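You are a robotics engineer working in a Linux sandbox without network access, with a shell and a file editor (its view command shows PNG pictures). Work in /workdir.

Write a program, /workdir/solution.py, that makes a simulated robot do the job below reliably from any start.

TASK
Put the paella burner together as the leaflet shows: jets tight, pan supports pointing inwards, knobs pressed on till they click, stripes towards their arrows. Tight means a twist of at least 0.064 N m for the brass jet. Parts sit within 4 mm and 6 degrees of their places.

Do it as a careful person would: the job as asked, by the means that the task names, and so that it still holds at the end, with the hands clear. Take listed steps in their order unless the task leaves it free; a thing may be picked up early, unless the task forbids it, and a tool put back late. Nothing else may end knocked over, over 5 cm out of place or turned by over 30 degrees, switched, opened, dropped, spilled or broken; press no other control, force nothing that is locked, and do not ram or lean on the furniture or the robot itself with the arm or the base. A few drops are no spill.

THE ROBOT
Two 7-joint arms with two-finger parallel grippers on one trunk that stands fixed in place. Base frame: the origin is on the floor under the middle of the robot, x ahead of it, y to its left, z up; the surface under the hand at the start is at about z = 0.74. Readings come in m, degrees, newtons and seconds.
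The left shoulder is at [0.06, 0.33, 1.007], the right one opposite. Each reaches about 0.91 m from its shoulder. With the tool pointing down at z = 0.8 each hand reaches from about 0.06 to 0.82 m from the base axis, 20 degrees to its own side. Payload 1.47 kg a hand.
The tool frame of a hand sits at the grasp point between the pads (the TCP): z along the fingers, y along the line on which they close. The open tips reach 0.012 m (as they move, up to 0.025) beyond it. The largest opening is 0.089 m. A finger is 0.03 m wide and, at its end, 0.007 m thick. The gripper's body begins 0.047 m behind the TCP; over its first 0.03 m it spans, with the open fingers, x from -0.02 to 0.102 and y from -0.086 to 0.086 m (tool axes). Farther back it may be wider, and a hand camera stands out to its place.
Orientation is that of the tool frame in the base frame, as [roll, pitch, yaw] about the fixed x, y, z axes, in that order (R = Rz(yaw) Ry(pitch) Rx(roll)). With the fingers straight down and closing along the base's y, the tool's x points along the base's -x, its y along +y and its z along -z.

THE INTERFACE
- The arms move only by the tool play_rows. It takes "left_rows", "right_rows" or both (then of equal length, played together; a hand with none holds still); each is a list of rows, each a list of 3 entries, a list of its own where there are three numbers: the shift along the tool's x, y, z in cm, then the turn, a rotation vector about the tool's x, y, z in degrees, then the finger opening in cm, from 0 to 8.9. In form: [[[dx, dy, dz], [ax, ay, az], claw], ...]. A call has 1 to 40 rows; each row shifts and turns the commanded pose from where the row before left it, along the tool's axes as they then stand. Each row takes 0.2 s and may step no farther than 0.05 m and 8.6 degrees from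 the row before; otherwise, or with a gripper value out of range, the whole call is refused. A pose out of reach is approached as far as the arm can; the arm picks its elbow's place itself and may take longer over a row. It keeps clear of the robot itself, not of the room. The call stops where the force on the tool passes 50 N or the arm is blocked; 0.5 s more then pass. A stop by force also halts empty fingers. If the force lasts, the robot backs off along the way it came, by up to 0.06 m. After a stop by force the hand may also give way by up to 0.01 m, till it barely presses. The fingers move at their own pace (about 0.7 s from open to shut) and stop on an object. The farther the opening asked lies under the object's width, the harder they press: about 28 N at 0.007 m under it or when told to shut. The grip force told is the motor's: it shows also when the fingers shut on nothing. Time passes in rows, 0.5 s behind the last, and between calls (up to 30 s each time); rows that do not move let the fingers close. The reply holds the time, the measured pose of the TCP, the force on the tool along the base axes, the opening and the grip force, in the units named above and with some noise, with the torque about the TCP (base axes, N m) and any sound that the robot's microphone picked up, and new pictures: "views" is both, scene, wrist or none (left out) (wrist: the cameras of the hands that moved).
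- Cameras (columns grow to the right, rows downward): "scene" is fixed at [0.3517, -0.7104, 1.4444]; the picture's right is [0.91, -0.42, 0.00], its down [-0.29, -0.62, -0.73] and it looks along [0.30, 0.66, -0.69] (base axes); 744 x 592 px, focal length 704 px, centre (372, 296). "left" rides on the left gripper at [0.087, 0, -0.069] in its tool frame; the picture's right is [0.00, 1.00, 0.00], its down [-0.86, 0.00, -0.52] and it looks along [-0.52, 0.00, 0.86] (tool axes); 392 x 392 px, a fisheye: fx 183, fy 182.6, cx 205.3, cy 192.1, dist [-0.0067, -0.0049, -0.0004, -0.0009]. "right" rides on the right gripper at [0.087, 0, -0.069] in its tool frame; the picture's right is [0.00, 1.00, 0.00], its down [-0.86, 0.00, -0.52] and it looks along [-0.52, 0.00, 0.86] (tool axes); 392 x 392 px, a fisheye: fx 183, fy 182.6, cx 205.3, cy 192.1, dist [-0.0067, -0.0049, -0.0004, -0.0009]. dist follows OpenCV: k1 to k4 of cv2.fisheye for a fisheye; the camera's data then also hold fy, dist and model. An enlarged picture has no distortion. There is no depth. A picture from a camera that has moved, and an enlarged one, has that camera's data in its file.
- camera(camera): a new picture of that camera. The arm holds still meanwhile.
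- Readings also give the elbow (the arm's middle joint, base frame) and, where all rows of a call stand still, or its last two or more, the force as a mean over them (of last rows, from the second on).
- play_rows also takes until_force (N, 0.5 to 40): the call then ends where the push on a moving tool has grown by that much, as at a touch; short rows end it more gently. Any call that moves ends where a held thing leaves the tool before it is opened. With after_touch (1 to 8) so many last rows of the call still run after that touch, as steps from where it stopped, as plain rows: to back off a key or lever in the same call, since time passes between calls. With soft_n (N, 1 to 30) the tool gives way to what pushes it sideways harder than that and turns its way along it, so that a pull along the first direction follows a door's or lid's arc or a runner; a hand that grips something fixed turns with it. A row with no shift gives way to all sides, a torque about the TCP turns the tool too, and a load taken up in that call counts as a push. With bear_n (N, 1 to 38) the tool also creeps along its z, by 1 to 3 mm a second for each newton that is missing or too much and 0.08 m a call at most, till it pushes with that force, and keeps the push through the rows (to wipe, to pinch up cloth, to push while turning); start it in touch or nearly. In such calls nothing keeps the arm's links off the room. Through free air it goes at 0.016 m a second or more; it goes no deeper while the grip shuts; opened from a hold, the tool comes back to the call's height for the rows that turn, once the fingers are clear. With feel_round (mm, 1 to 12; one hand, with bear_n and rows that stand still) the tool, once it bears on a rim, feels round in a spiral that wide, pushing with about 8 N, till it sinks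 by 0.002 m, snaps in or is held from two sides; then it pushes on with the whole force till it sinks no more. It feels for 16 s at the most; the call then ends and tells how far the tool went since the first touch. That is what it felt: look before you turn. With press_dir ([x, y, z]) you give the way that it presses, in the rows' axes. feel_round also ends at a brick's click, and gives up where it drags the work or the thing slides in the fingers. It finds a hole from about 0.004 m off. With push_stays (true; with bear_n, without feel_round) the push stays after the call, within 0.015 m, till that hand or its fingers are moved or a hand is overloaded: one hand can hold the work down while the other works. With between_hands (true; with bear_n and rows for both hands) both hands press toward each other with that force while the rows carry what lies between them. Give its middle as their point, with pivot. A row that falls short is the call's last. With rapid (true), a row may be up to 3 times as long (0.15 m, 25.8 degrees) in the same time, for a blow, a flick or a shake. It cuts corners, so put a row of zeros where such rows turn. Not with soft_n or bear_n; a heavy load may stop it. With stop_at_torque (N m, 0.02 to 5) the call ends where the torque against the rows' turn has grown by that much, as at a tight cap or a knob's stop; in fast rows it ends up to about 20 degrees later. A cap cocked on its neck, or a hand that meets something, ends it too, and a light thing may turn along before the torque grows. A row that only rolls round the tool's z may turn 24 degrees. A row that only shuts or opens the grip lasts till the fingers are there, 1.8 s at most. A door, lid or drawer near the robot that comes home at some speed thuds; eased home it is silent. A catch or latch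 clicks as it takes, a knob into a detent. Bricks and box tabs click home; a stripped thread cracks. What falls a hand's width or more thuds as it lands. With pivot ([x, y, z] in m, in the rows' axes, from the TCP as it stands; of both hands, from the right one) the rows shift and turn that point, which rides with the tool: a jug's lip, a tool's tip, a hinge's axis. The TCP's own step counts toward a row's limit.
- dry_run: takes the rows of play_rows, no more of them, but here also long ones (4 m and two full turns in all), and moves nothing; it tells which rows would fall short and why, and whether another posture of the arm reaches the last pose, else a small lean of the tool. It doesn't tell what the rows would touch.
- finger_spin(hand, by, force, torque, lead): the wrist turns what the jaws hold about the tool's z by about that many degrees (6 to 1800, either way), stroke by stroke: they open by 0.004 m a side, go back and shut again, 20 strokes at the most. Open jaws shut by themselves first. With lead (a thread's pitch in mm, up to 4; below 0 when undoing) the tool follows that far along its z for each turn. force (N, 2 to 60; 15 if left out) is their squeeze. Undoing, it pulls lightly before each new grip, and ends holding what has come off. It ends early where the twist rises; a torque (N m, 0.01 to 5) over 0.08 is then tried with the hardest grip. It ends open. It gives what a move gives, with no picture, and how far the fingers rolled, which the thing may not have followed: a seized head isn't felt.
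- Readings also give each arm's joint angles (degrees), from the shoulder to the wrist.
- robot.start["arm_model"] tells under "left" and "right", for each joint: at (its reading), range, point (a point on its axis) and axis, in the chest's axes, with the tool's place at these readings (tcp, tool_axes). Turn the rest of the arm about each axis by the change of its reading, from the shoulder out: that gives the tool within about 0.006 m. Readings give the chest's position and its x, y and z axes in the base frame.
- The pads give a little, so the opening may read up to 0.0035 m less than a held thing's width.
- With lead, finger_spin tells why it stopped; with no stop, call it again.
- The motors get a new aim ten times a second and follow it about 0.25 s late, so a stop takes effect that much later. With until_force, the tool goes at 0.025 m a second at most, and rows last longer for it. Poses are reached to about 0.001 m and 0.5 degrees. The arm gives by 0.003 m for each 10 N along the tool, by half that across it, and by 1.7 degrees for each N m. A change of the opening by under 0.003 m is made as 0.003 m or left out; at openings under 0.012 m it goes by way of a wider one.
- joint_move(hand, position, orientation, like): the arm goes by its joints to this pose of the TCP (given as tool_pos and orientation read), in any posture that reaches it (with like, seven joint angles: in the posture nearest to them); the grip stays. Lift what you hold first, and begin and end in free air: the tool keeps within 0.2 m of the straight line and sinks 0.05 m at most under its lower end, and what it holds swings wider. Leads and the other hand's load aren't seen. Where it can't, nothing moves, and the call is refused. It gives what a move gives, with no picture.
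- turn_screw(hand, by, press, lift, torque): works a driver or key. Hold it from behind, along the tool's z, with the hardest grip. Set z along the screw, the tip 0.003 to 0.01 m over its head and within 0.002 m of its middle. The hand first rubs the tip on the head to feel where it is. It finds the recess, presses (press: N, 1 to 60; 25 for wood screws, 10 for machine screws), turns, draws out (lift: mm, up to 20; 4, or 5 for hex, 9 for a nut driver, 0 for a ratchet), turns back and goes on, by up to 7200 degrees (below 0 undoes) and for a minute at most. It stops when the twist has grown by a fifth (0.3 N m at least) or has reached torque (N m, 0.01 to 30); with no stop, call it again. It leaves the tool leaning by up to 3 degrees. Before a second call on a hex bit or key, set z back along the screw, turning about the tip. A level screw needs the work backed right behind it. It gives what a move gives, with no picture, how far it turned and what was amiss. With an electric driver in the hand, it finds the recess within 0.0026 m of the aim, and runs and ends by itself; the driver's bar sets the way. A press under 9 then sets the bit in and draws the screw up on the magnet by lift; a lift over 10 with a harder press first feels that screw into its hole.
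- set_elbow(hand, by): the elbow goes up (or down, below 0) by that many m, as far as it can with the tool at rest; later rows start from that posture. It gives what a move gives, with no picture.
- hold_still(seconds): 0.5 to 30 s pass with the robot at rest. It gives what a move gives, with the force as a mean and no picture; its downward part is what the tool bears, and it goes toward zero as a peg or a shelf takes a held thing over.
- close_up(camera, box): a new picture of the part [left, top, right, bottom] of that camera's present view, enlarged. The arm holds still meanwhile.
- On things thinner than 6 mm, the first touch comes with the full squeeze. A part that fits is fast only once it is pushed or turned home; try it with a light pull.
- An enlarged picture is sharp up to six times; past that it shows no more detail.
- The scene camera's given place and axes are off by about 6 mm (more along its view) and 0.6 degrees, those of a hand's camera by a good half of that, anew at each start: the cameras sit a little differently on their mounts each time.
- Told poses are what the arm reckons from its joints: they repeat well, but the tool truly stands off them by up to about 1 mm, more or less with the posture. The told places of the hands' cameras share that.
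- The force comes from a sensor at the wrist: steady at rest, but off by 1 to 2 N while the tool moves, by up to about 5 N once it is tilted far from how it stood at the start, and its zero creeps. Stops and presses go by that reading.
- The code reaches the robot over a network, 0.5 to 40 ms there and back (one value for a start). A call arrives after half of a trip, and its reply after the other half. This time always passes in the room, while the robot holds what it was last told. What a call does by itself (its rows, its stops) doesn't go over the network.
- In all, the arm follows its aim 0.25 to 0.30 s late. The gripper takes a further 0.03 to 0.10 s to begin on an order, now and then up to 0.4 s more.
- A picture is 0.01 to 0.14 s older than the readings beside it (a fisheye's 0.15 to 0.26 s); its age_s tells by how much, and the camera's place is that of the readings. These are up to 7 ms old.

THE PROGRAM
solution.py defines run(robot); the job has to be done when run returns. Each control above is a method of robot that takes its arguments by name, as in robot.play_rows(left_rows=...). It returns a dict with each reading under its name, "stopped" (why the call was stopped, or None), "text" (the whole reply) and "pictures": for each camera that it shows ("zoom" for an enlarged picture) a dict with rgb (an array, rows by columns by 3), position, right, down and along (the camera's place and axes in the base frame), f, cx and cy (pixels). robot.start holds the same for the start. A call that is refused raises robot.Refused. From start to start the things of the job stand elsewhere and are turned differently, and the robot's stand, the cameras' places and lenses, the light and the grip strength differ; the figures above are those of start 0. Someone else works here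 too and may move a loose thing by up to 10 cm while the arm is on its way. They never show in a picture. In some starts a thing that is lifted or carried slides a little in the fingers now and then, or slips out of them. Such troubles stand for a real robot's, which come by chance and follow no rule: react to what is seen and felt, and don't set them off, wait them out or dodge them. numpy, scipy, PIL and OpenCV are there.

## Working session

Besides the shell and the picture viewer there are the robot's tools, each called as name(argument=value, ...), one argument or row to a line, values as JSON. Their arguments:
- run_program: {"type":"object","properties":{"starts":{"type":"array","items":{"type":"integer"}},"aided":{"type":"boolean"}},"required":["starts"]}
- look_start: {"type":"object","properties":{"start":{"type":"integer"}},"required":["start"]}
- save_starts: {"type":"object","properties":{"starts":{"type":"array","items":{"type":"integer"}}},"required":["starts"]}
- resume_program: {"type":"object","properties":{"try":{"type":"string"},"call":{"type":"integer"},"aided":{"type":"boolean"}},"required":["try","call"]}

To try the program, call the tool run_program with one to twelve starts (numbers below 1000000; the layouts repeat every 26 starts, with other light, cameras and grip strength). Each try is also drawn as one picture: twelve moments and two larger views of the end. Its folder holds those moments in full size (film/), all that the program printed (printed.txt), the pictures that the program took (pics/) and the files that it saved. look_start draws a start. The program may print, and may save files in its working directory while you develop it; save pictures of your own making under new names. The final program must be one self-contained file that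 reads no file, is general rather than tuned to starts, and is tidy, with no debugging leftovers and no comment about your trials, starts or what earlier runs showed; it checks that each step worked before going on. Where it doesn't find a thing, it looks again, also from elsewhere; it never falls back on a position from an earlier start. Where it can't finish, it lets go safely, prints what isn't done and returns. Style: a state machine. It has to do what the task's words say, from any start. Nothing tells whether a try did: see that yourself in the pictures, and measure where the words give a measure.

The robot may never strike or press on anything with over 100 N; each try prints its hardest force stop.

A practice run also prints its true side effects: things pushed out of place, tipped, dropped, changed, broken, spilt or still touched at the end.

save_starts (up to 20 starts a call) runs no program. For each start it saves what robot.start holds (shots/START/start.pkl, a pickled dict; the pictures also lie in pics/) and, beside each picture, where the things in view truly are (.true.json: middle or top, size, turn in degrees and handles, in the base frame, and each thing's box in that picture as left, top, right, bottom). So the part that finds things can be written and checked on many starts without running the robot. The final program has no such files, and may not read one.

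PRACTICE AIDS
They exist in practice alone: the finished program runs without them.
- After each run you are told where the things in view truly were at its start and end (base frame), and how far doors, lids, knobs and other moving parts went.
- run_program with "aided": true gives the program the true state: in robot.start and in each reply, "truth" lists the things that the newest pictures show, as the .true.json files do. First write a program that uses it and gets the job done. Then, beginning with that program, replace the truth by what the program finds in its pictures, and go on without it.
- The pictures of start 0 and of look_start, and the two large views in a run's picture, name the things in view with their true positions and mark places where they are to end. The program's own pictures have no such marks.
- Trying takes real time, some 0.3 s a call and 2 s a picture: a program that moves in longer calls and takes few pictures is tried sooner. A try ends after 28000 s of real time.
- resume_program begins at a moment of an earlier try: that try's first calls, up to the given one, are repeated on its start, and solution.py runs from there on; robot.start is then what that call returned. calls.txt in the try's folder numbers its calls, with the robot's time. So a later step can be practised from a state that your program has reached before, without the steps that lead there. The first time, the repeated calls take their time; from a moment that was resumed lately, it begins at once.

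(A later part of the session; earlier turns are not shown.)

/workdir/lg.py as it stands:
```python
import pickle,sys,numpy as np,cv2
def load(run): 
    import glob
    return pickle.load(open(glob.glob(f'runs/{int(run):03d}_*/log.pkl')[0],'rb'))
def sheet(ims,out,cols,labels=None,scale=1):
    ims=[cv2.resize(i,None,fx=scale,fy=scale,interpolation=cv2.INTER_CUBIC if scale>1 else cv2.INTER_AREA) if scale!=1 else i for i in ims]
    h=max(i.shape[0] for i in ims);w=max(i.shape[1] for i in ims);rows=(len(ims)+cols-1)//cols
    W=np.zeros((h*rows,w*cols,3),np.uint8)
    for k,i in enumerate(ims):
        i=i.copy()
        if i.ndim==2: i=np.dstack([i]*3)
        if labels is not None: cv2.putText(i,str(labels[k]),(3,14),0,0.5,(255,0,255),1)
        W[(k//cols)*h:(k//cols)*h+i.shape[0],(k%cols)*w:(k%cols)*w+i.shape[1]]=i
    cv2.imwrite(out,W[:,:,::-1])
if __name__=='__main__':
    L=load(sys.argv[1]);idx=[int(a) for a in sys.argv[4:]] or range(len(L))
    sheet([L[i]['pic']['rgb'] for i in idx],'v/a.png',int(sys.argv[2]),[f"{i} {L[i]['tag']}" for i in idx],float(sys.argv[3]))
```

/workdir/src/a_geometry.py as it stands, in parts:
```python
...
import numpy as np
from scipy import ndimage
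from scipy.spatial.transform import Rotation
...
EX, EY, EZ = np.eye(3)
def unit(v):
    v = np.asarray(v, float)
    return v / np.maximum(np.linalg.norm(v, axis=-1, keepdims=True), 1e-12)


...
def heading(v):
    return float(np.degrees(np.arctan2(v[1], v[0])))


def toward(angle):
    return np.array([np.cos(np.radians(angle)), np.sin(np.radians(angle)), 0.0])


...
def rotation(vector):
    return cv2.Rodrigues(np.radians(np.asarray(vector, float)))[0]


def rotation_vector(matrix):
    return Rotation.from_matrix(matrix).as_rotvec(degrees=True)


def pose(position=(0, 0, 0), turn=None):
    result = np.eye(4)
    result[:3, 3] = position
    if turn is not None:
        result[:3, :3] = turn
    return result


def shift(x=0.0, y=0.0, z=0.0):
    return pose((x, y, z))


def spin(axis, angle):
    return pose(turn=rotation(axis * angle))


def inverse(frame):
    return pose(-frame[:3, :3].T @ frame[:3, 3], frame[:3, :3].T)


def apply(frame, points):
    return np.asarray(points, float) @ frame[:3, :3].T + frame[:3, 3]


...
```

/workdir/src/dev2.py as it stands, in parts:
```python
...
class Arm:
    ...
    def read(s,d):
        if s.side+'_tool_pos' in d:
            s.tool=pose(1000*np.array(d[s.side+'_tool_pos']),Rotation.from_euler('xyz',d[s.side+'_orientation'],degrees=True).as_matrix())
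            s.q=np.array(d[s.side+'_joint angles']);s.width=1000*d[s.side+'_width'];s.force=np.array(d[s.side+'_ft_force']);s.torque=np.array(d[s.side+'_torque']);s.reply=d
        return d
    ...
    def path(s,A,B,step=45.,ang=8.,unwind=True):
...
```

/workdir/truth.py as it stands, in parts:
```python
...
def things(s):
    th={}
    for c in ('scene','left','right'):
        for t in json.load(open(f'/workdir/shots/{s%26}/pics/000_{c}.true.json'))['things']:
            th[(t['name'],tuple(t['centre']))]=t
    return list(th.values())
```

View /workdir/v/a.png

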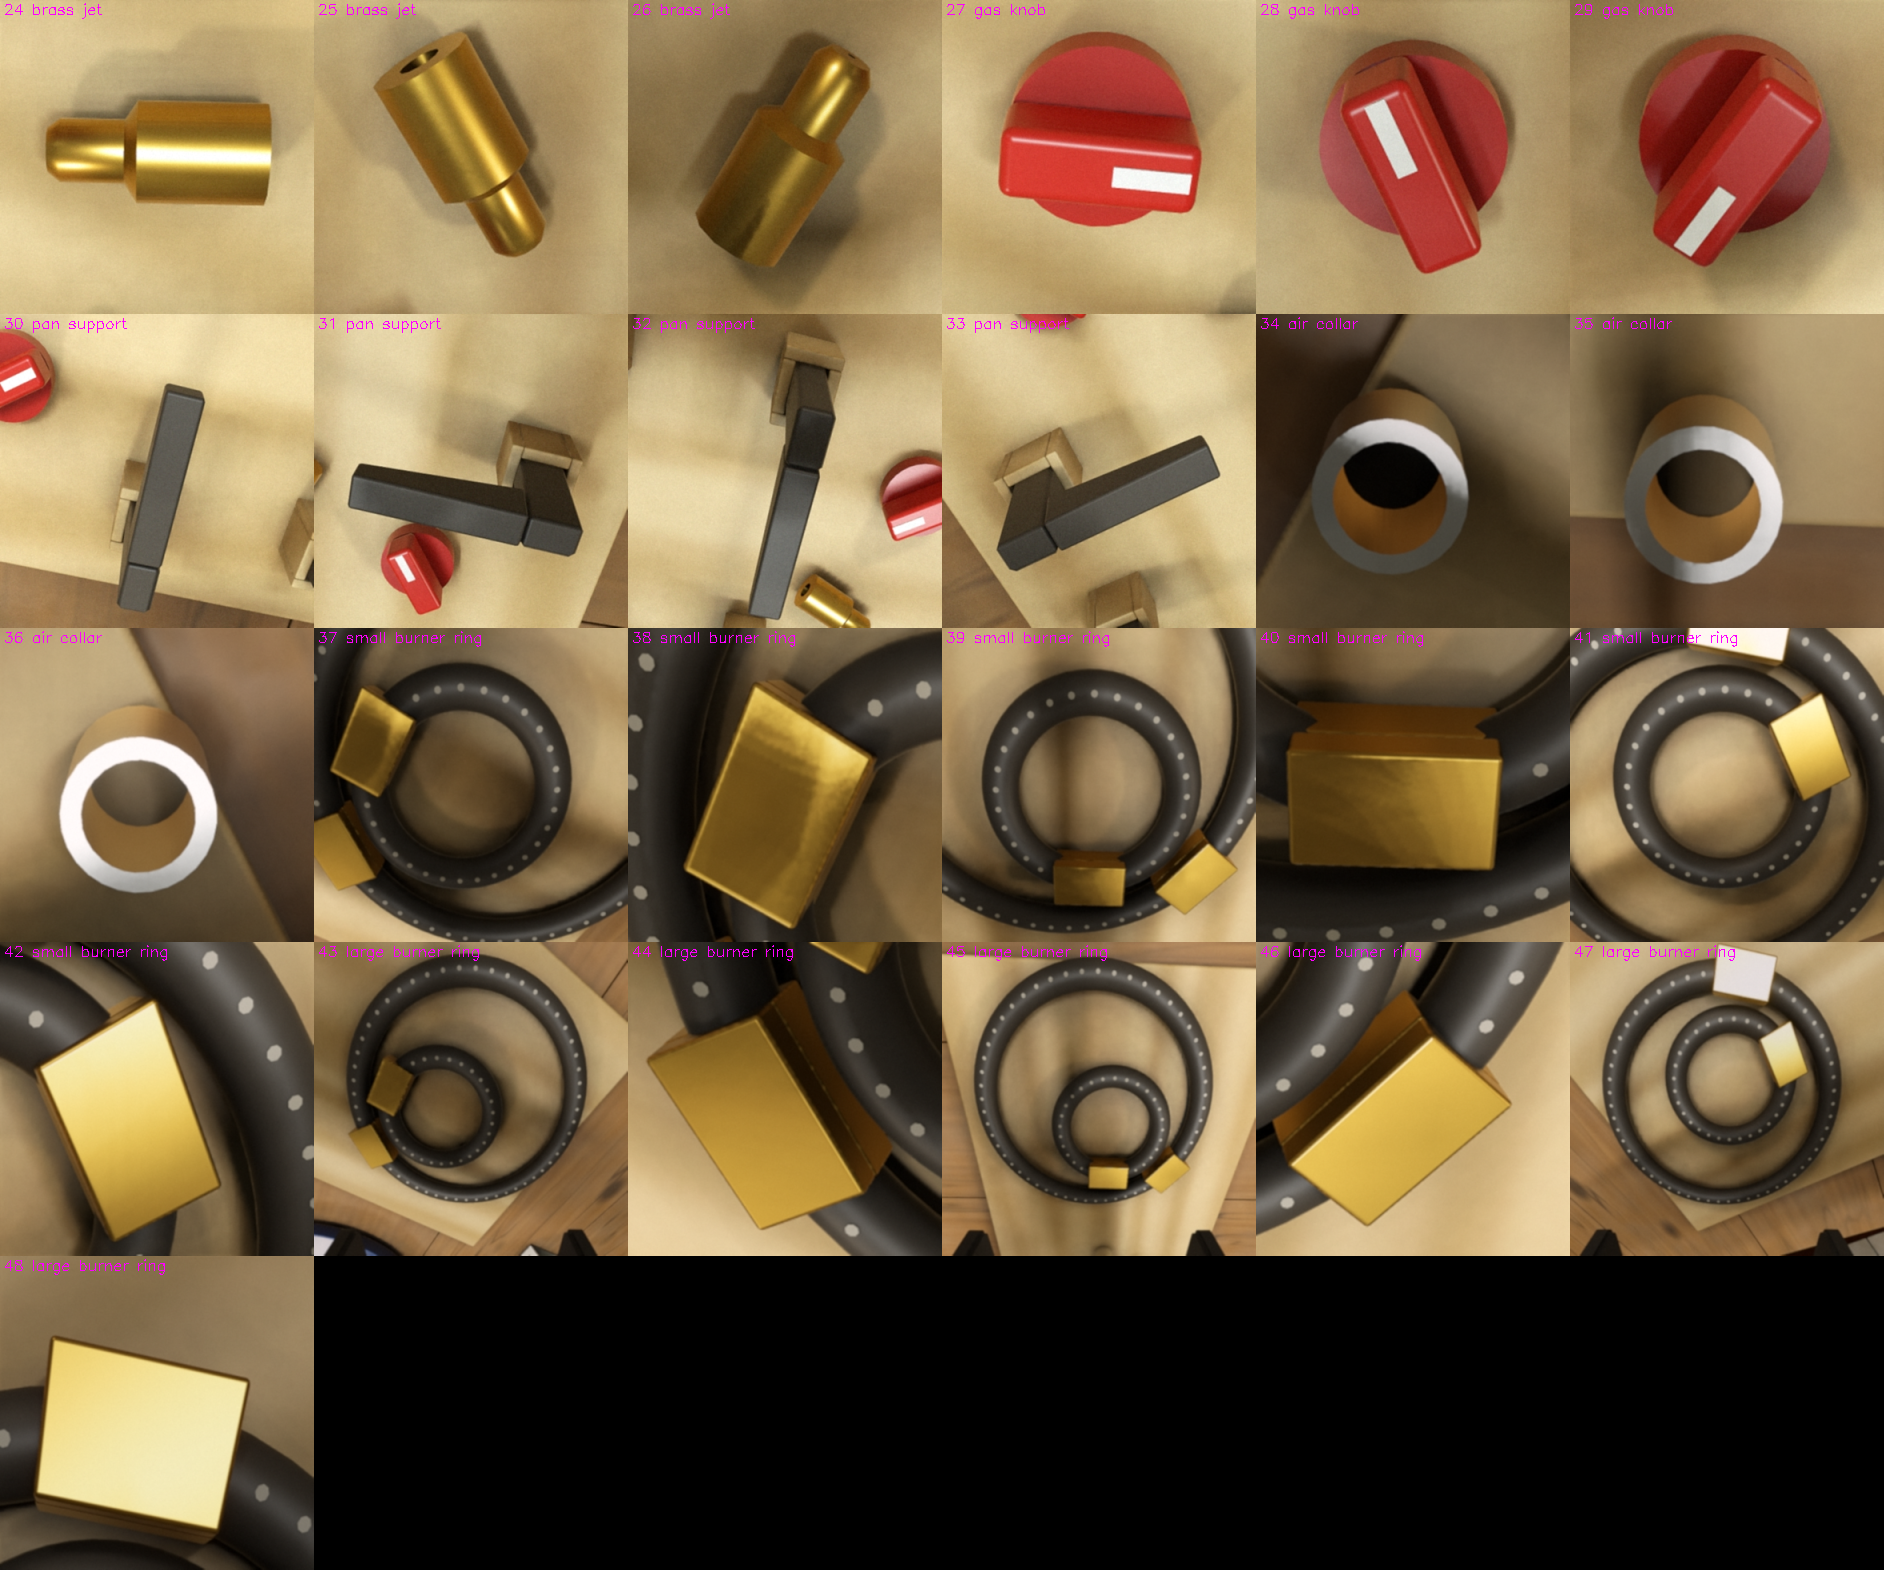

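```bash
cd /workdir; cat > /tmp/tri.py <<'EOF'
import sys; sys.path.insert(0,'/workdir')
exec(open('/workdir/src/a_geometry.py').read())
from lg import *
from scipy.optimize import least_squares
np.set_printoptions(precision=2,suppress=True,linewidth=170)
L=load(7)
def cam(e):
    c=e['pic'];return pose(1000*c['position'],np.c_[c['right'],c['down'],c['along']])
for e in L[:1]+L[34:35]: print(inverse(e['tool'])@cam(e))
S=pose([571,-20,740])@spin(EZ,-3)@shift(x=23)
def pr(e,P,d):
    c=e['pic'];X=apply(inverse(cam(e)@pose(d[:3],rotation(d[3:]))),P);return X[...,:2]/X[...,2:]*c['f']+[c['cx'],c['cy']]
G=np.array([[-49,0,12],[-95,0,12],[-157,32,40],[-157,-32,40],[-135,32,35],[-135,-32,35]],float)
obs=[];ims=[]
for i,e in enumerate(L[:15]):
    if e['tag']=='all':continue
    im=e['pic']['rgb'].astype(float);o=e['pic']['rgb'].copy()
    for k,g in enumerate(G):
        if (k<2)!=(e['tag']=='studs'):continue
        u=pr(e,apply(S,g),np.zeros(6))
        if k<4:m=(im[...,0]-im[...,2])/(im.sum(2)+30)>(.1 if k<2 else .17)
        else: m=im.mean(2)<.6*np.percentile(im.mean(2),85)
        m=ndimage.binary_fill_holes(ndimage.binary_opening(m,iterations=2)) if k<2 else ndimage.binary_opening(m,iterations=1)
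        n,lab,st,ce=cv2.connectedComponentsWithStats(m.astype(np.uint8))
        ok=[j for j in range(1,n) if 80<st[j,4]<4000]
        if not ok:continue
        j=min(ok,key=lambda j:np.linalg.norm(ce[j]-u))
        if np.linalg.norm(ce[j]-u)<45: obs.append((i,k,ce[j]));cv2.circle(o,tuple(int(x) for x in ce[j]),2,(255,0,0),-1)
        cv2.circle(o,tuple(int(x) for x in u),2,(0,255,0),-1)
    ims.append(o)
sheet(ims,'v/a.png',5,None,.7)
def res(x):
    P=x[6:24].reshape(6,3);return np.r_[np.concatenate([(pr(L[i],apply(S,P[k]),x[:6])+x[24]-u) for i,k,u in obs]),x[:3]/3.5*.3,x[3:6]/.35*.3,x[24]*.1]
r=least_squares(res,np.r_[np.zeros(6),G.ravel(),0],loss='soft_l1')
print(r.x[:6],r.x[24]);print(r.x[6:24].reshape(6,3));print([(i,k) for i,k,u in obs]);print(r.fun)
EOF
python3 /tmp/tri.py
```

```text
[[ -0.    -0.86  -0.52  85.64]
 [  1.    -0.     0.    -0.87]
 [ -0.    -0.52   0.86 -68.45]
 [  0.     0.     0.     1.  ]]
[[ -0.    -0.86  -0.52  85.93]
 [  1.    -0.     0.     0.63]
 [ -0.    -0.52   0.86 -70.  ]
 [  0.     0.     0.     1.  ]]
[-0.93  1.67  0.71 -0.16  0.14 -0.1 ] -0.9153862474587067
[[ -46.6    -0.02   29.33]
 [ -93.83   -0.2    29.33]
 [-155.2    31.77   46.93]
 [-154.94  -32.76   46.64]
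 [-130.96   31.96   43.37]
 [-130.55  -32.55   43.38]]
[(0, 2), (0, 3), (0, 4), (0, 5), (1, 0), (1, 1), (3, 3), (3, 4), (4, 0), (4, 1), (6, 2), (6, 3), (6, 4), (6, 5), (7, 0), (7, 1), (9, 2), (9, 3), (9, 4), (10, 1), (12, 2), (12, 3), (12, 4), (12, 5), (13, 0), (13, 1)]
[-0.53  0.29  0.29 -0.07  0.32 -2.67  0.06  0.6   0.29  0.01  0.03  0.03 -0.09 -0.02 -0.16 -0.13 -0.1  -0.33 -0.33  0.17 -0.04 -0.38  2.32  1.23  0.24  0.02  0.04 -0.42
 -0.14  0.36  0.13  0.26  0.22  0.1   0.26  0.22 -0.27  0.48  0.01 -0.24 -0.14 -0.11 -0.1  -1.46 -0.2   0.56 -0.98 -0.1   0.09 -0.03 -0.05 -0.18 -0.08  0.14  0.06 -0.14
  0.12 -0.09 -0.09]
```

View /workdir/v/a.png

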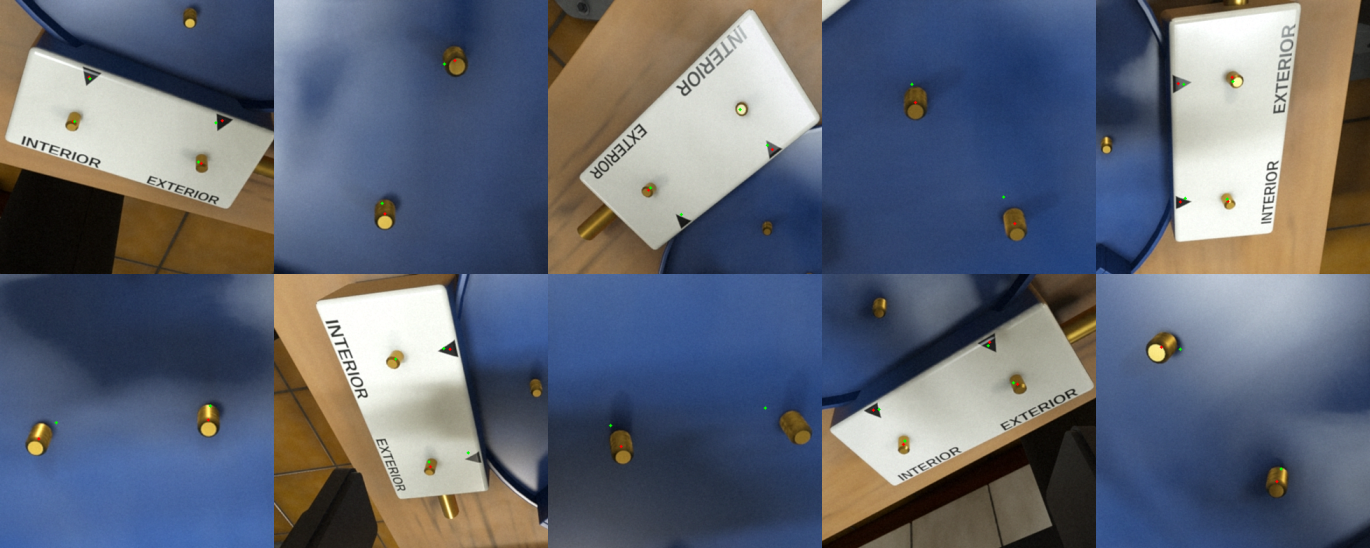

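```bash
cd /workdir; cat > src/b_shapes.py <<'EOF'


# ----------------------------------------------------------------------------------------------
# Shapes: unions of convex pieces, with the edges that they show to a camera.
# ----------------------------------------------------------------------------------------------

class Shape:
    """A rigid body in its own frame. It serves to match pictures and to keep clear of things."""

    def __init__(self):
        self.pieces = []        # (planes, centre, radius) of each convex piece
        self.lines = []         # straight edges as pairs of points
        self.lathes = []        # (frame, profile) of round pieces
        self.hoops = []         # (radius, tube radius, height) of bent tubes

    def _piece(self, corners):
        planes = np.unique(ConvexHull(corners).equations.round(5), axis=0)
        centre = (corners.min(0) + corners.max(0)) / 2
        self.pieces.append((planes, centre, np.linalg.norm(corners - centre, axis=1).max()))

    def mark(self, corners, frame=np.eye(4)):
        """A flat, closed outline that has no body."""
        corners = apply(frame, corners)
        self.lines += list(zip(corners, np.roll(corners, -1, 0)))
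        return self

    def prism(self, outline, low, high, frame=np.eye(4), edges=True):
        below, above = (apply(frame, [(x, y, z) for x, y in outline]) for z in (low, high))
        self._piece(np.vstack([below, above]))
        if edges:
            self.mark(below).mark(above).lines.extend(zip(below, above))
        return self

    def box(self, x, y, z, frame=np.eye(4), edges=True):
        return self.prism([(x[0], y[0]), (x[1], y[0]), (x[1], y[1]), (x[0], y[1])], *z, frame, edges)

    def lathe(self, profile, frame=np.eye(4), edges=True, solid=True):
        """A round piece about z, from (radius, height) pairs in rising order."""
        profile = np.array(profile, float)
        around = np.radians(np.arange(0, 360, 360 / (16 if profile[:, 0].max() < 30 else 48)))
        for pair in zip(profile, profile[1:]) if solid else ():
            if pair[1][1] > pair[0][1]:
                self._piece(apply(frame, [(r * np.cos(a), r * np.sin(a), z) for r, z in pair for a in around]))
        if edges:
            self.lathes.append((frame, profile))
        return self

    def hoop(self, radius, tube, height):
        section = [(tube * np.cos(a), tube * np.sin(a)) for a in np.radians(np.arange(0, 360, 45))]
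        for a in range(0, 360, 15):
            self._piece(np.array([toward(b) * (radius + r) + EZ * (height + z)
                                  for b in (a, a + 15) for r, z in section]))
        self.hoops.append((radius, tube, height))
        return self

    def edges(self, eye, spacing):
        """Points and tangents along all edges and outlines as seen from `eye`, hidden or not."""
        lines, points, tangents = list(self.lines), [], []

        def circle(radius):
            count = max(12, int(2 * np.pi * radius / spacing))
            a = np.arange(count) * 2 * np.pi / count
            return np.c_[np.cos(a), np.sin(a), 0 * a], np.c_[-np.sin(a), np.cos(a), 0 * a]

        for frame, profile in self.lathes:
            seen_from = apply(inverse(frame), eye)
            for r, z in profile:
                out, along = circle(r)
                points.append(apply(frame, out * r + EZ * z))
                tangents.append(along @ frame[:3, :3].T)
            for (r0, z0), (r1, z1) in zip(profile, profile[1:]):
                if z1 - z0 > spacing:
                    cosine = (r0 + (r1 - r0) * (seen_from[2] - z0) / (z1 - z0)) / max(np.hypot(*seen_from[:2]), 1e-6)
                    for side in (-1, 1) if abs(cosine) < 1 else ():
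                        out = toward(heading(seen_from) + side * np.degrees(np.arccos(cosine)))
                        lines.append(apply(frame, [out * r0 + EZ * z0, out * r1 + EZ * z1]))
        for radius, tube, height in self.hoops:
            out, along = circle(radius)
            middle = out * radius + EZ * height
            across = unit(np.cross(along, eye - middle))
            points += [middle + tube * across, middle - tube * across]
            tangents += [along, along]
        for a, b in lines:
            length = np.linalg.norm(b - a)
            count = max(1, int(length / spacing))
            steps = (np.arange(count) + 0.5) / count
            inset = min(0.8 / max(length, 1e-6), 0.3)
            points.append(a + np.outer(inset + steps * (1 - 2 * inset), b - a))
            tangents.append(np.tile(unit(b - a), (count, 1)))
        return np.vstack(points), np.vstack(tangents)

    def hides(self, points, eye, swell=-0.25):
        """Which points this shape hides from `eye`, if it were thicker by `swell`."""
        hidden = np.zeros(len(points), bool)
        rays = eye - points
        lengths = (rays ** 2).sum(1)
        for planes, centre, radius in self.pieces:
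            closest = np.clip(((centre - points) * rays).sum(1) / lengths, 0, 1)
            miss = np.linalg.norm(points + closest[:, None] * rays - centre, axis=1)
            near = np.flatnonzero((miss < radius + 2 * max(swell, 0)) & ~hidden)
            if near.size:
                outside = points[near] @ planes[:, :3].T + planes[:, 3] - swell
                slope = rays[near] @ planes[:, :3].T
                crossing = -outside / np.where(np.abs(slope) < 1e-9, 1e-9, slope)
                enter = np.where(slope <= -1e-9, crossing, 0).max(1).clip(0)
                leave = np.where(slope > -1e-9, crossing, 1).min(1).clip(None, 1)
                hidden[near] = enter < leave
        return hidden

    def gap(self, points, limit=30.0):
        """About how near the points come to this shape (below 0 inside it), up to `limit`."""
        low, high = points.min(0), points.max(0)
        for planes, centre, radius in self.pieces:
            if np.linalg.norm(centre - np.clip(centre, low, high)) < radius + max(limit, 0):
                near = points[((points - centre) ** 2).sum(1) < (radius + max(limit, 0)) ** 2]
                if len(near):
                    limit = min(limit, (near @ planes[:, :3].T + planes[:, 3]).max(1).min())
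        return limit
EOF
cat > src/c_views.py <<'EOF'


# ----------------------------------------------------------------------------------------------
# Pictures, and fitting shapes to their edges.
# ----------------------------------------------------------------------------------------------

def sample(image, pixels):
    """Bilinear look-up at an array of pixels of any shape; zero outside the picture."""
    flat = np.asarray(pixels, np.float32).reshape(-1, 2)
    padded = np.vstack([flat, np.zeros((-len(flat) % 256, 2), np.float32)]).reshape(-1, 256, 2)
    values = cv2.remap(image, padded, None, cv2.INTER_LINEAR)
    return values.reshape(-1, *image.shape[2:])[:len(flat)].reshape(*pixels.shape[:-1], *image.shape[2:])


class View:
    """One undistorted picture with its camera and the things known to stand in its way."""

    def __init__(self, picture, mount=np.eye(4), blockers=()):
        self.told = pose(1000 * np.asarray(picture["position"]),
                         Rotation.from_matrix(np.c_[picture["right"], picture["down"], picture["along"]]).as_matrix())
        self.frame = self.told @ mount
        self.focal = picture["f"]
        self.centre = np.array([picture["cx"], picture["cy"]]) - 0.5
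        self.blockers = list(blockers)
        self.rgb = np.asarray(picture["rgb"], np.float32)
        self.size = np.array(self.rgb.shape[1::-1])
        tone = np.log(cv2.GaussianBlur(self.rgb, (0, 0), 1.0) + 30.0)
        self.slope_x, self.slope_y = (cv2.Sobel(tone, cv2.CV_32F, *d, ksize=3) / 8 for d in ((1, 0), (0, 1)))
        xx, yy, xy = ((a * b).sum(2) for a, b in ((self.slope_x,) * 2, (self.slope_y,) * 2, (self.slope_x, self.slope_y)))
        self.faint = max(0.02, 2.2 * float(np.sqrt(np.percentile(xx + yy, 35))))
        self.grain = np.dstack([xx - yy, 2 * xy]) / (xx + yy + (2 * self.faint) ** 2)[..., None]

    @property
    def eye(self):
        return self.frame[:3, 3]

    def project(self, points, frame=None):
        local = apply(inverse(self.frame if frame is None else frame), points)
        return local[..., :2] / np.maximum(local[..., 2:], 1.0) * self.focal + self.centre

    def ray(self, pixels):
        flat = (np.asarray(pixels, float) - self.centre) / self.focal
        return np.concatenate([flat, np.ones_like(flat[..., :1])], -1) @ self.frame[:3, :3].T

    def on_level(self, pixels, height):
        rays = self.ray(pixels)
        return self.eye + rays * ((height - self.eye[2]) / np.minimum(rays[..., 2:], -1e-3))

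    def scale(self, point):
        """Pixels per millimetre at a point."""
        return self.focal / max(apply(inverse(self.frame), point)[2], 1.0)

    def shows(self, points, others=(), border=3):
        pixels = self.project(points)
        seen = ((pixels > border) & (pixels < self.size - 1 - border)).all(1)
        for shape, frame in [*self.blockers, *others]:
            back = inverse(frame)
            seen[seen] = ~shape.hides(apply(back, points[seen]), apply(back, self.eye), swell=1.0)
        return seen

    def outline(self, shape, frame, others=(), pixels_apart=5.0):
        """The visible edge points of a shape, in its own frame, and their normals in the picture."""
        eye = apply(inverse(frame), self.eye)
        middle = apply(frame, np.mean([centre for _, centre, _ in shape.pieces], 0))
        points, tangents = shape.edges(eye, pixels_apart / self.scale(middle))
        seen = np.linalg.norm(np.cross(tangents, unit(eye - points)), axis=1) > 0.3
        seen[seen] = self.shows(apply(frame, points[seen]), others)
        seen[seen] = ~shape.hides(points[seen], eye)
        points, tangents = points[seen], tangents[seen]
        along = unit(self.project(apply(frame, points + 0.1 * tangents)) - self.project(apply(frame, points)))
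        return points, along[:, ::-1] * (1, -1)

    def find_edges(self, pixels, normals, reach):
        """For each pixel, the offset along its normal to the likeliest edge, and that edge's weight."""
        offsets = np.arange(-reach - 1, reach + 1.01, 0.5)
        probes = pixels[:, None] + offsets[None, :, None] * normals[:, None]
        dx, dy = sample(self.slope_x, probes), sample(self.slope_y, probes)
        nx, ny = normals[:, 0, None, None], normals[:, 1, None, None]
        across = np.linalg.norm(dx * nx + dy * ny, axis=2)
        lengthwise = np.linalg.norm(dx * ny - dy * nx, axis=2)
        before, here, after = across[:, :-2], across[:, 1:-1], across[:, 2:]
        peaks = (here >= before) & (here > after) & (here > self.faint) & (here > 1.8 * lengthwise[:, 1:-1])
        merit = peaks * np.sqrt(here) * np.exp(-0.7 * (offsets[1:-1] / reach) ** 2)
        best = np.arange(len(pixels)), merit.argmax(1)
        bend = np.minimum(before[best] - 2 * here[best] + after[best], -1e-9)
        found = offsets[1:-1][best[1]] + 0.25 * np.clip((before[best] - after[best]) / bend, -1, 1)
        return found, peaks[best] * here[best] / (here[best] + 2 * self.faint)


def nudged(frame, motion, pivot):
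    """A pose after a small shift and turn (six numbers, in the base's axes) about a point."""
    return pose(pivot + motion[:3], rotation(motion[3:])) @ pose(-pivot) @ frame


def middle_of(shape, frame):
    return apply(frame, np.mean([centre for _, centre, _ in shape.pieces], 0))


def agreement(views, shape, frame, others=(), tolerance=0.5):
    """The share of a shape's visible edges that the pictures bear out, and the number of points tried."""
    hits = []
    for view in views:
        points, normals = view.outline(shape, frame, others)
        if len(points):
            slack = max(1.2, tolerance * view.scale(middle_of(shape, frame)))
            found, weight = view.find_edges(view.project(apply(frame, points)), normals, slack)
            hits += list((weight > 0) & (np.abs(found) <= slack))
    return (float(np.mean(hits)) if len(hits) >= 12 else 0.0), len(hits)


def search(view, shape, frames, span, others=(), step=None):
    """Slide each trial pose over a level square of half-width `span`; (score, pose) pairs, best first."""
    scale = view.scale(middle_of(shape, frames[0]))
    step = step or max(1.5 / scale, span / 12)
    grain = cv2.GaussianBlur(view.grain, (0, 0), max(0.7, 0.6 * step * scale))
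    line = np.arange(-span, span + step / 2, step)
    shifts = np.array([(x, y, 0.0) for x in line for y in line])
    results = []
    for frame in frames:
        points, normals = view.outline(shape, frame, others, pixels_apart=max(3.0, 1.2 * scale))
        if len(points) >= 12:
            keep = slice(None, None, 1 + len(points) // 250)
            points, normals = apply(frame, points[keep]), normals[keep]
            wanted = np.c_[normals[:, 0] ** 2 - normals[:, 1] ** 2, 2 * normals[:, 0] * normals[:, 1]]
            scores = (sample(grain, view.project(points[None] + shifts[:, None])) * wanted).sum((1, 2))
            results.append((scores.max() / (len(points) + 8), pose(shifts[scores.argmax()]) @ frame))
    return sorted(results, key=lambda result: -result[0])


def refine(views, shape, frame, freedom, others=(), reaches=(2.5, 1.5, 0.9, 0.6, 0.5)):
    """Move a pose onto the edges seen. Each row of `freedom` is a motion, as large as is to be expected."""
    freedom, total = np.asarray(freedom, float), np.zeros(len(freedom))
    for reach in reaches:
        pivot = middle_of(shape, frame)
        slopes, misses, weights = [], [], []
        for view in views:
            points, normals = view.outline(shape, frame, others, pixels_apart=4.0)
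            if len(points):
                scale = view.scale(pivot)
                pixels = view.project(apply(frame, points))
                found, weight = view.find_edges(pixels, normals, max(1.5, reach * scale))
                moved = [view.project(apply(nudged(frame, 0.01 * motion, pivot), points)) for motion in freedom]
                slopes.append(np.stack([((m - pixels) * normals).sum(1) * 100 / scale for m in moved], 1))
                misses.append(found / scale)
                weights.append(weight)
        if not slopes:
            break
        step = robust_step(np.vstack(slopes), np.concatenate(misses), np.concatenate(weights), total, reach)
        total += step
        frame = nudged(frame, step @ freedom, pivot)
    return frame


def robust_step(slopes, misses, weights, total, reach):
    """The least-squares step that ignores stray edges and is drawn gently towards the first guess."""
    step = np.zeros(slopes.shape[1])
    for width in np.array([1.0, 0.6, 0.4, 0.3, 0.3]) * reach:
        weight = weights / (1 + ((misses - slopes @ step) / width) ** 2) ** 2
        step = np.linalg.solve(slopes.T @ (slopes * weight[:, None]) + np.eye(len(step)),
                               slopes.T @ (weight * misses) - total)
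    return step
EOF
sed -i 's/^from scipy import ndimage/from scipy import ndimage\nfrom scipy.spatial import ConvexHull/' src/a_geometry.py
cat > dims.py <<'EOF'
import sys
for f in ('a_geometry','b_shapes','c_views'): exec(open(f'/workdir/src/{f}.py').read())
from lg import *
np.set_printoptions(precision=2,suppress=True,linewidth=170)
def overlay(v,shape,frame,others=(),k=2,o=None):
    o=cv2.resize(v.rgb.astype(np.uint8),None,fx=k,fy=k,interpolation=cv2.INTER_CUBIC) if o is None else o
    p,n=v.outline(shape,frame,others,pixels_apart=4)
    for u in v.project(apply(frame,p)):
        x,y=np.round((u+.5)*k-.5).astype(int);o[y:y+min(k,2),x:x+min(k,2)]=(0,255,0)
    return o
def fitdims(views,build,D,free,frame,sig,mount,reaches,cal=False,pershift=0):
    """D dims dict; free: keys; sig: pose sigmas(6)"""
    D=dict(D);off=np.zeros((len(views),3))
    for reach in reaches:
        sh=build(D);alt=[build({**D,k:D[k]+1e-3}) for k in free];J=[];r=[];w=[]
        for vi,v in enumerate(views):
            v.frame=pose(off[vi])@v.told@mount;eye=apply(inverse(frame),v.eye);sc=v.scale(middle_of(sh,frame));sp=4.013/sc
            P,T=sh.edges(eye,sp);ok=v.shows(apply(frame,P))&(np.linalg.norm(np.cross(T,unit(eye-P)),axis=1)>.3);ok[ok]=~sh.hides(P[ok],eye)
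            if ok.sum()<5:continue
            u=v.project(apply(frame,P[ok]));n=unit(v.project(apply(frame,P[ok]+.1*T[ok]))-u)[:,::-1]*(1,-1)
            f,wt=v.find_edges(u,n,max(1.5,reach*sc));cols=[]
            for a in alt:
                Q=a.edges(eye,sp)[0];cols.append(((v.project(apply(frame,Q[ok]))-u)*n).sum(1)/sc*1e3*3 if len(Q)==len(P) else 0*f)
            for m in np.diag(sig): cols.append(((v.project(apply(nudged(frame,m*.01,frame[:3,3]),P[ok]))-u)*n).sum(1)/sc*100)
            for m in np.diag([3,3,3,.4,.4,.4])*cal: cols.append(((v.project(apply(frame,P[ok]),v.frame@pose(m[:3]*.01,rotation(m[3:]*.01)))-u)*n).sum(1)/sc*100)
            J.append(np.stack(cols,1));r.append(f/sc);w.append(wt)
        J=np.vstack(J);r=np.concatenate(r);w=np.concatenate(w);st=robust_step(J,r,w,np.zeros(J.shape[1]),reach)
        for k,x in zip(free,st):D[k]+=3*x
        n=len(free);frame=nudged(frame,st[n:n+6]*sig,frame[:3,3]);m=st[n+6:]*[3,3,3,.4,.4,.4]*cal;mount=mount@pose(m[:3],rotation(m[3:]))
    for v in views:v.frame=v.told@mount
    print({k:round(float(x),2) for k,x in D.items()});print('pose',frame[:3,3],rotation_vector(frame[:3,:3]),'mount',mount[:3,3],rotation_vector(mount[:3,:3]),'med res',np.median(np.abs(r[w>0])),(w>0).mean())
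    return D,frame,mount
def stand(D):
    globals().update({'_'+k:v for k,v in D.items()});s=Shape()
    s.lathe([(_R,_zb),(_R,_zf)],edges=False).lathe([(_R,_zb),(_R,_zr)],solid=False).lathe([(_Ri,_zf),(_Ri,_zr)],solid=False)
    for a in range(0,360,10): s.prism([toward(b)[:2]*r for b in (a,a+10) for r in (_Ri+.5,_R)],_zb,_zr,edges=False)
    s.box((_bx0,_bx1),(-_by,_by),(_bz0,_bz1))
    for x in (_s1,_s2): s.lathe([(_sr,_zf),(_sr,_sz-_sc),(_sr2,_sz)],shift(x=x))
    for y in (-_py,_py):
        s.lathe([(_pr,_bz1),(_pr,_pz)],shift(_px,y));s.mark([(_a0,y,_bz1),(_a1,y-_aw,_bz1),(_a1,y+_aw,_bz1)])
    for a in (45,135,225,315):
        F=spin(EZ,a)@shift(x=_kr);s.box((-_ko,_ko),(-_kw,_kw),(_zf,_kz),F).mark([(-_ki,-_kv,_kz),(_ki,-_kv,_kz),(_ki,_kv,_kz),(-_ki,_kv,_kz)],F)
    for r,a in ((_r1,_t1),(_r1,-_t1),(_r2,_t2),(_r2,-_t2)):
        F=spin(EZ,a)@shift(x=r);s.box((-_dl,_dl),(-_dw,_dw),(_zf,_dz),F)
        for g in (1,-1): s.prism([(g*_di,_dz),(g*_dl,_dz),(g*_dl,_dt),(g*_di,_dm)],-_dw,_dw,F@spin(EX,90))
    return s
EOF
cat > /tmp/f.py <<'EOF'
exec(open('/workdir/dims.py').read())
L=load(7);M=pose([-0.93,1.67,0.71],rotation([-.16,.14,-.1]))
V=[View(e['pic'],M) for e in L[:24]]
S=pose([571,-20,740])@spin(EZ,-3)@shift(x=23.2,y=-.2)
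D=dict(R=135,Ri=131,zb=14,zf=24,zr=33,bx0=-181,bx1=-128,by=56,bz0=10,bz1=43,s1=-47,s2=-94,sr=3,sr2=2.3,sc=1,sz=34,px=-155,py=32,pr=3,pz=51,a0=-137,a1=-128,aw=4,kr=120,ko=13,kw=10,ki=8.5,kv=5.5,kz=48,r1=47,t1=45,r2=94,t2=65,dl=16,dw=5,dz=46,di=10,dt=57,dm=51)
ims=[]
for z,i in ((43,0),(48,15),(48,19)):
    v=V[i];g=np.stack(np.meshgrid(np.arange(-190,140,.5),np.arange(140,-140,-.5)),-1);P=apply(S,np.dstack([g,0*g[...,0]+z]))
    ims.append(sample(v.rgb,v.project(P)).astype(np.uint8))
    if i==0:
        ims[-1]=sample(V[2].rgb,V[2].project(P)).astype(np.uint8)
    for x in range(-180,140,20): ims[-1][:,(x+190)*2]=ims[-1][:,(x+190)*2]//2+100
    for y in range(-120,140,20): ims[-1][(140-y)*2]=ims[-1][(140-y)*2]//2+100
sheet(ims[:1]+[overlay(V[i],stand(D),S)[:560*2,:660*2] for i in (15,)],'v/a.png',2)
EOF
python3 /tmp/f.py
```

```text
(no output)
```

View /workdir/v/a.png

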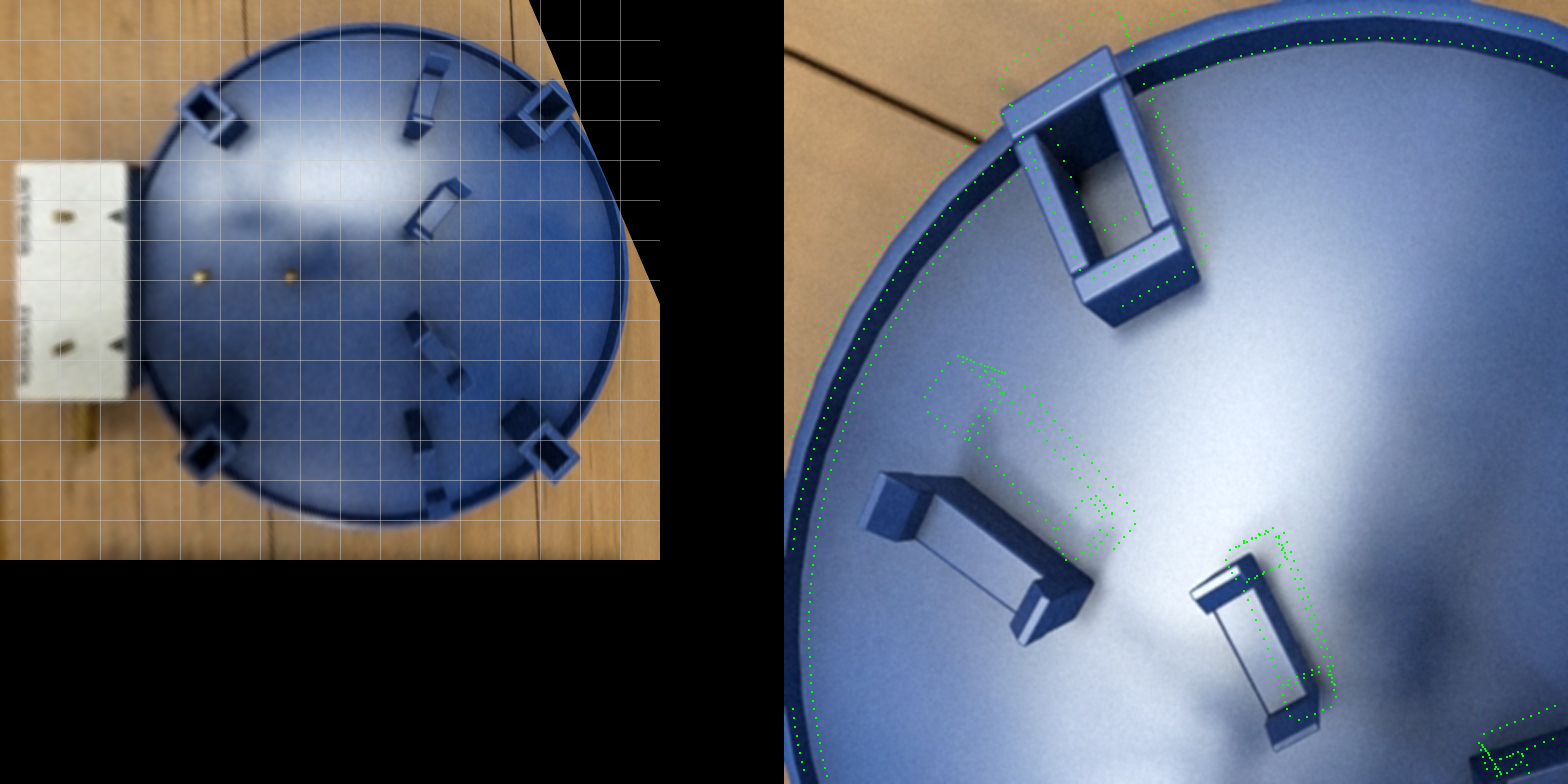

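```bash
cd /workdir; cat > /tmp/f.py <<'EOF'
exec(open('/workdir/dims.py').read())
L=load(7);M=pose([-0.93,1.67,0.71],rotation([-.16,.14,-.1]))
V=[View(e['pic'],M,[(Shape().box((-16,16),(-60,-44),(-40,12)).box((-16,16),(44,60),(-40,12)).box((-30,30),(-90,90),(-80,-30)),e['tool'])]) for e in L[:24]]
S=pose([571,-20,740])@spin(EZ,-3)@shift(x=23.2,y=-.2)
D=dict(R=135,Ri=131,zb=14,zf=24,zr=33,bx0=-181,bx1=-128,by=59,bz0=10,bz1=43,s1=-47,s2=-94,sr=3,sr2=2.3,sc=1,sz=34,px=-155,py=32,pr=3,pz=51,a0=-137,a1=-128.5,aw=4,kr=116,ko=13,kw=10,ki=8.5,kv=5.5,kz=48,r1=47,t1=50,r2=94,t2=75,dl=16,dw=5,dz=46,di=10,dt=57,dm=51)
sig=np.array([2,2,2,0,0,1.])
D,S,M=fitdims(V,stand,D,list(D),S,sig,M,[3,3,2.5,2,2,1.5,1.2,1,.8,.6,.5,.5,.4],cal=True)
pickle.dump((D,S,M),open('/tmp/st.pkl','wb'))
sheet([overlay(V[i],stand(D),S) for i in (15,9,10,22)],'v/a.png',2)
EOF
time python3 /tmp/f.py
```

```text
{'R': 134.58, 'Ri': 131.72, 'zb': 28.63, 'zf': 22.62, 'zr': 29.33, 'bx0': -180.81, 'bx1': -125.09, 'by': 59.84, 'bz0': 14.68, 'bz1': 39.91, 's1': -45.0, 's2': -91.99, 'sr': 2.88, 'sr2': 2.08, 'sc': 1.75, 'sz': 33.49, 'px': -153.08, 'py': 32.01, 'pr': 2.7, 'pz': 48.26, 'a0': -135.45, 'a1': -126.63, 'aw': 4.33, 'kr': 117.19, 'ko': 12.18, 'kw': 9.24, 'ki': 8.3, 'kv': 5.19, 'kz': 46.85, 'r1': 44.9, 't1': 50.07, 'r2': 92.09, 't2': 75.05, 'dl': 15.79, 'dw': 4.59, 'dz': 46.17, 'di': 11.18, 'dt': 59.95, 'dm': 55.02}
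pose [592.16 -20.67 738.07] [ 0.    0.   -2.65] mount [-0.87 -0.15  4.61] [-0.14  0.17 -0.3 ] med res 0.24274351803115907 0.868079009313274
real	1m16.253s
user	1m16.944s
sys	0m0.395s
```

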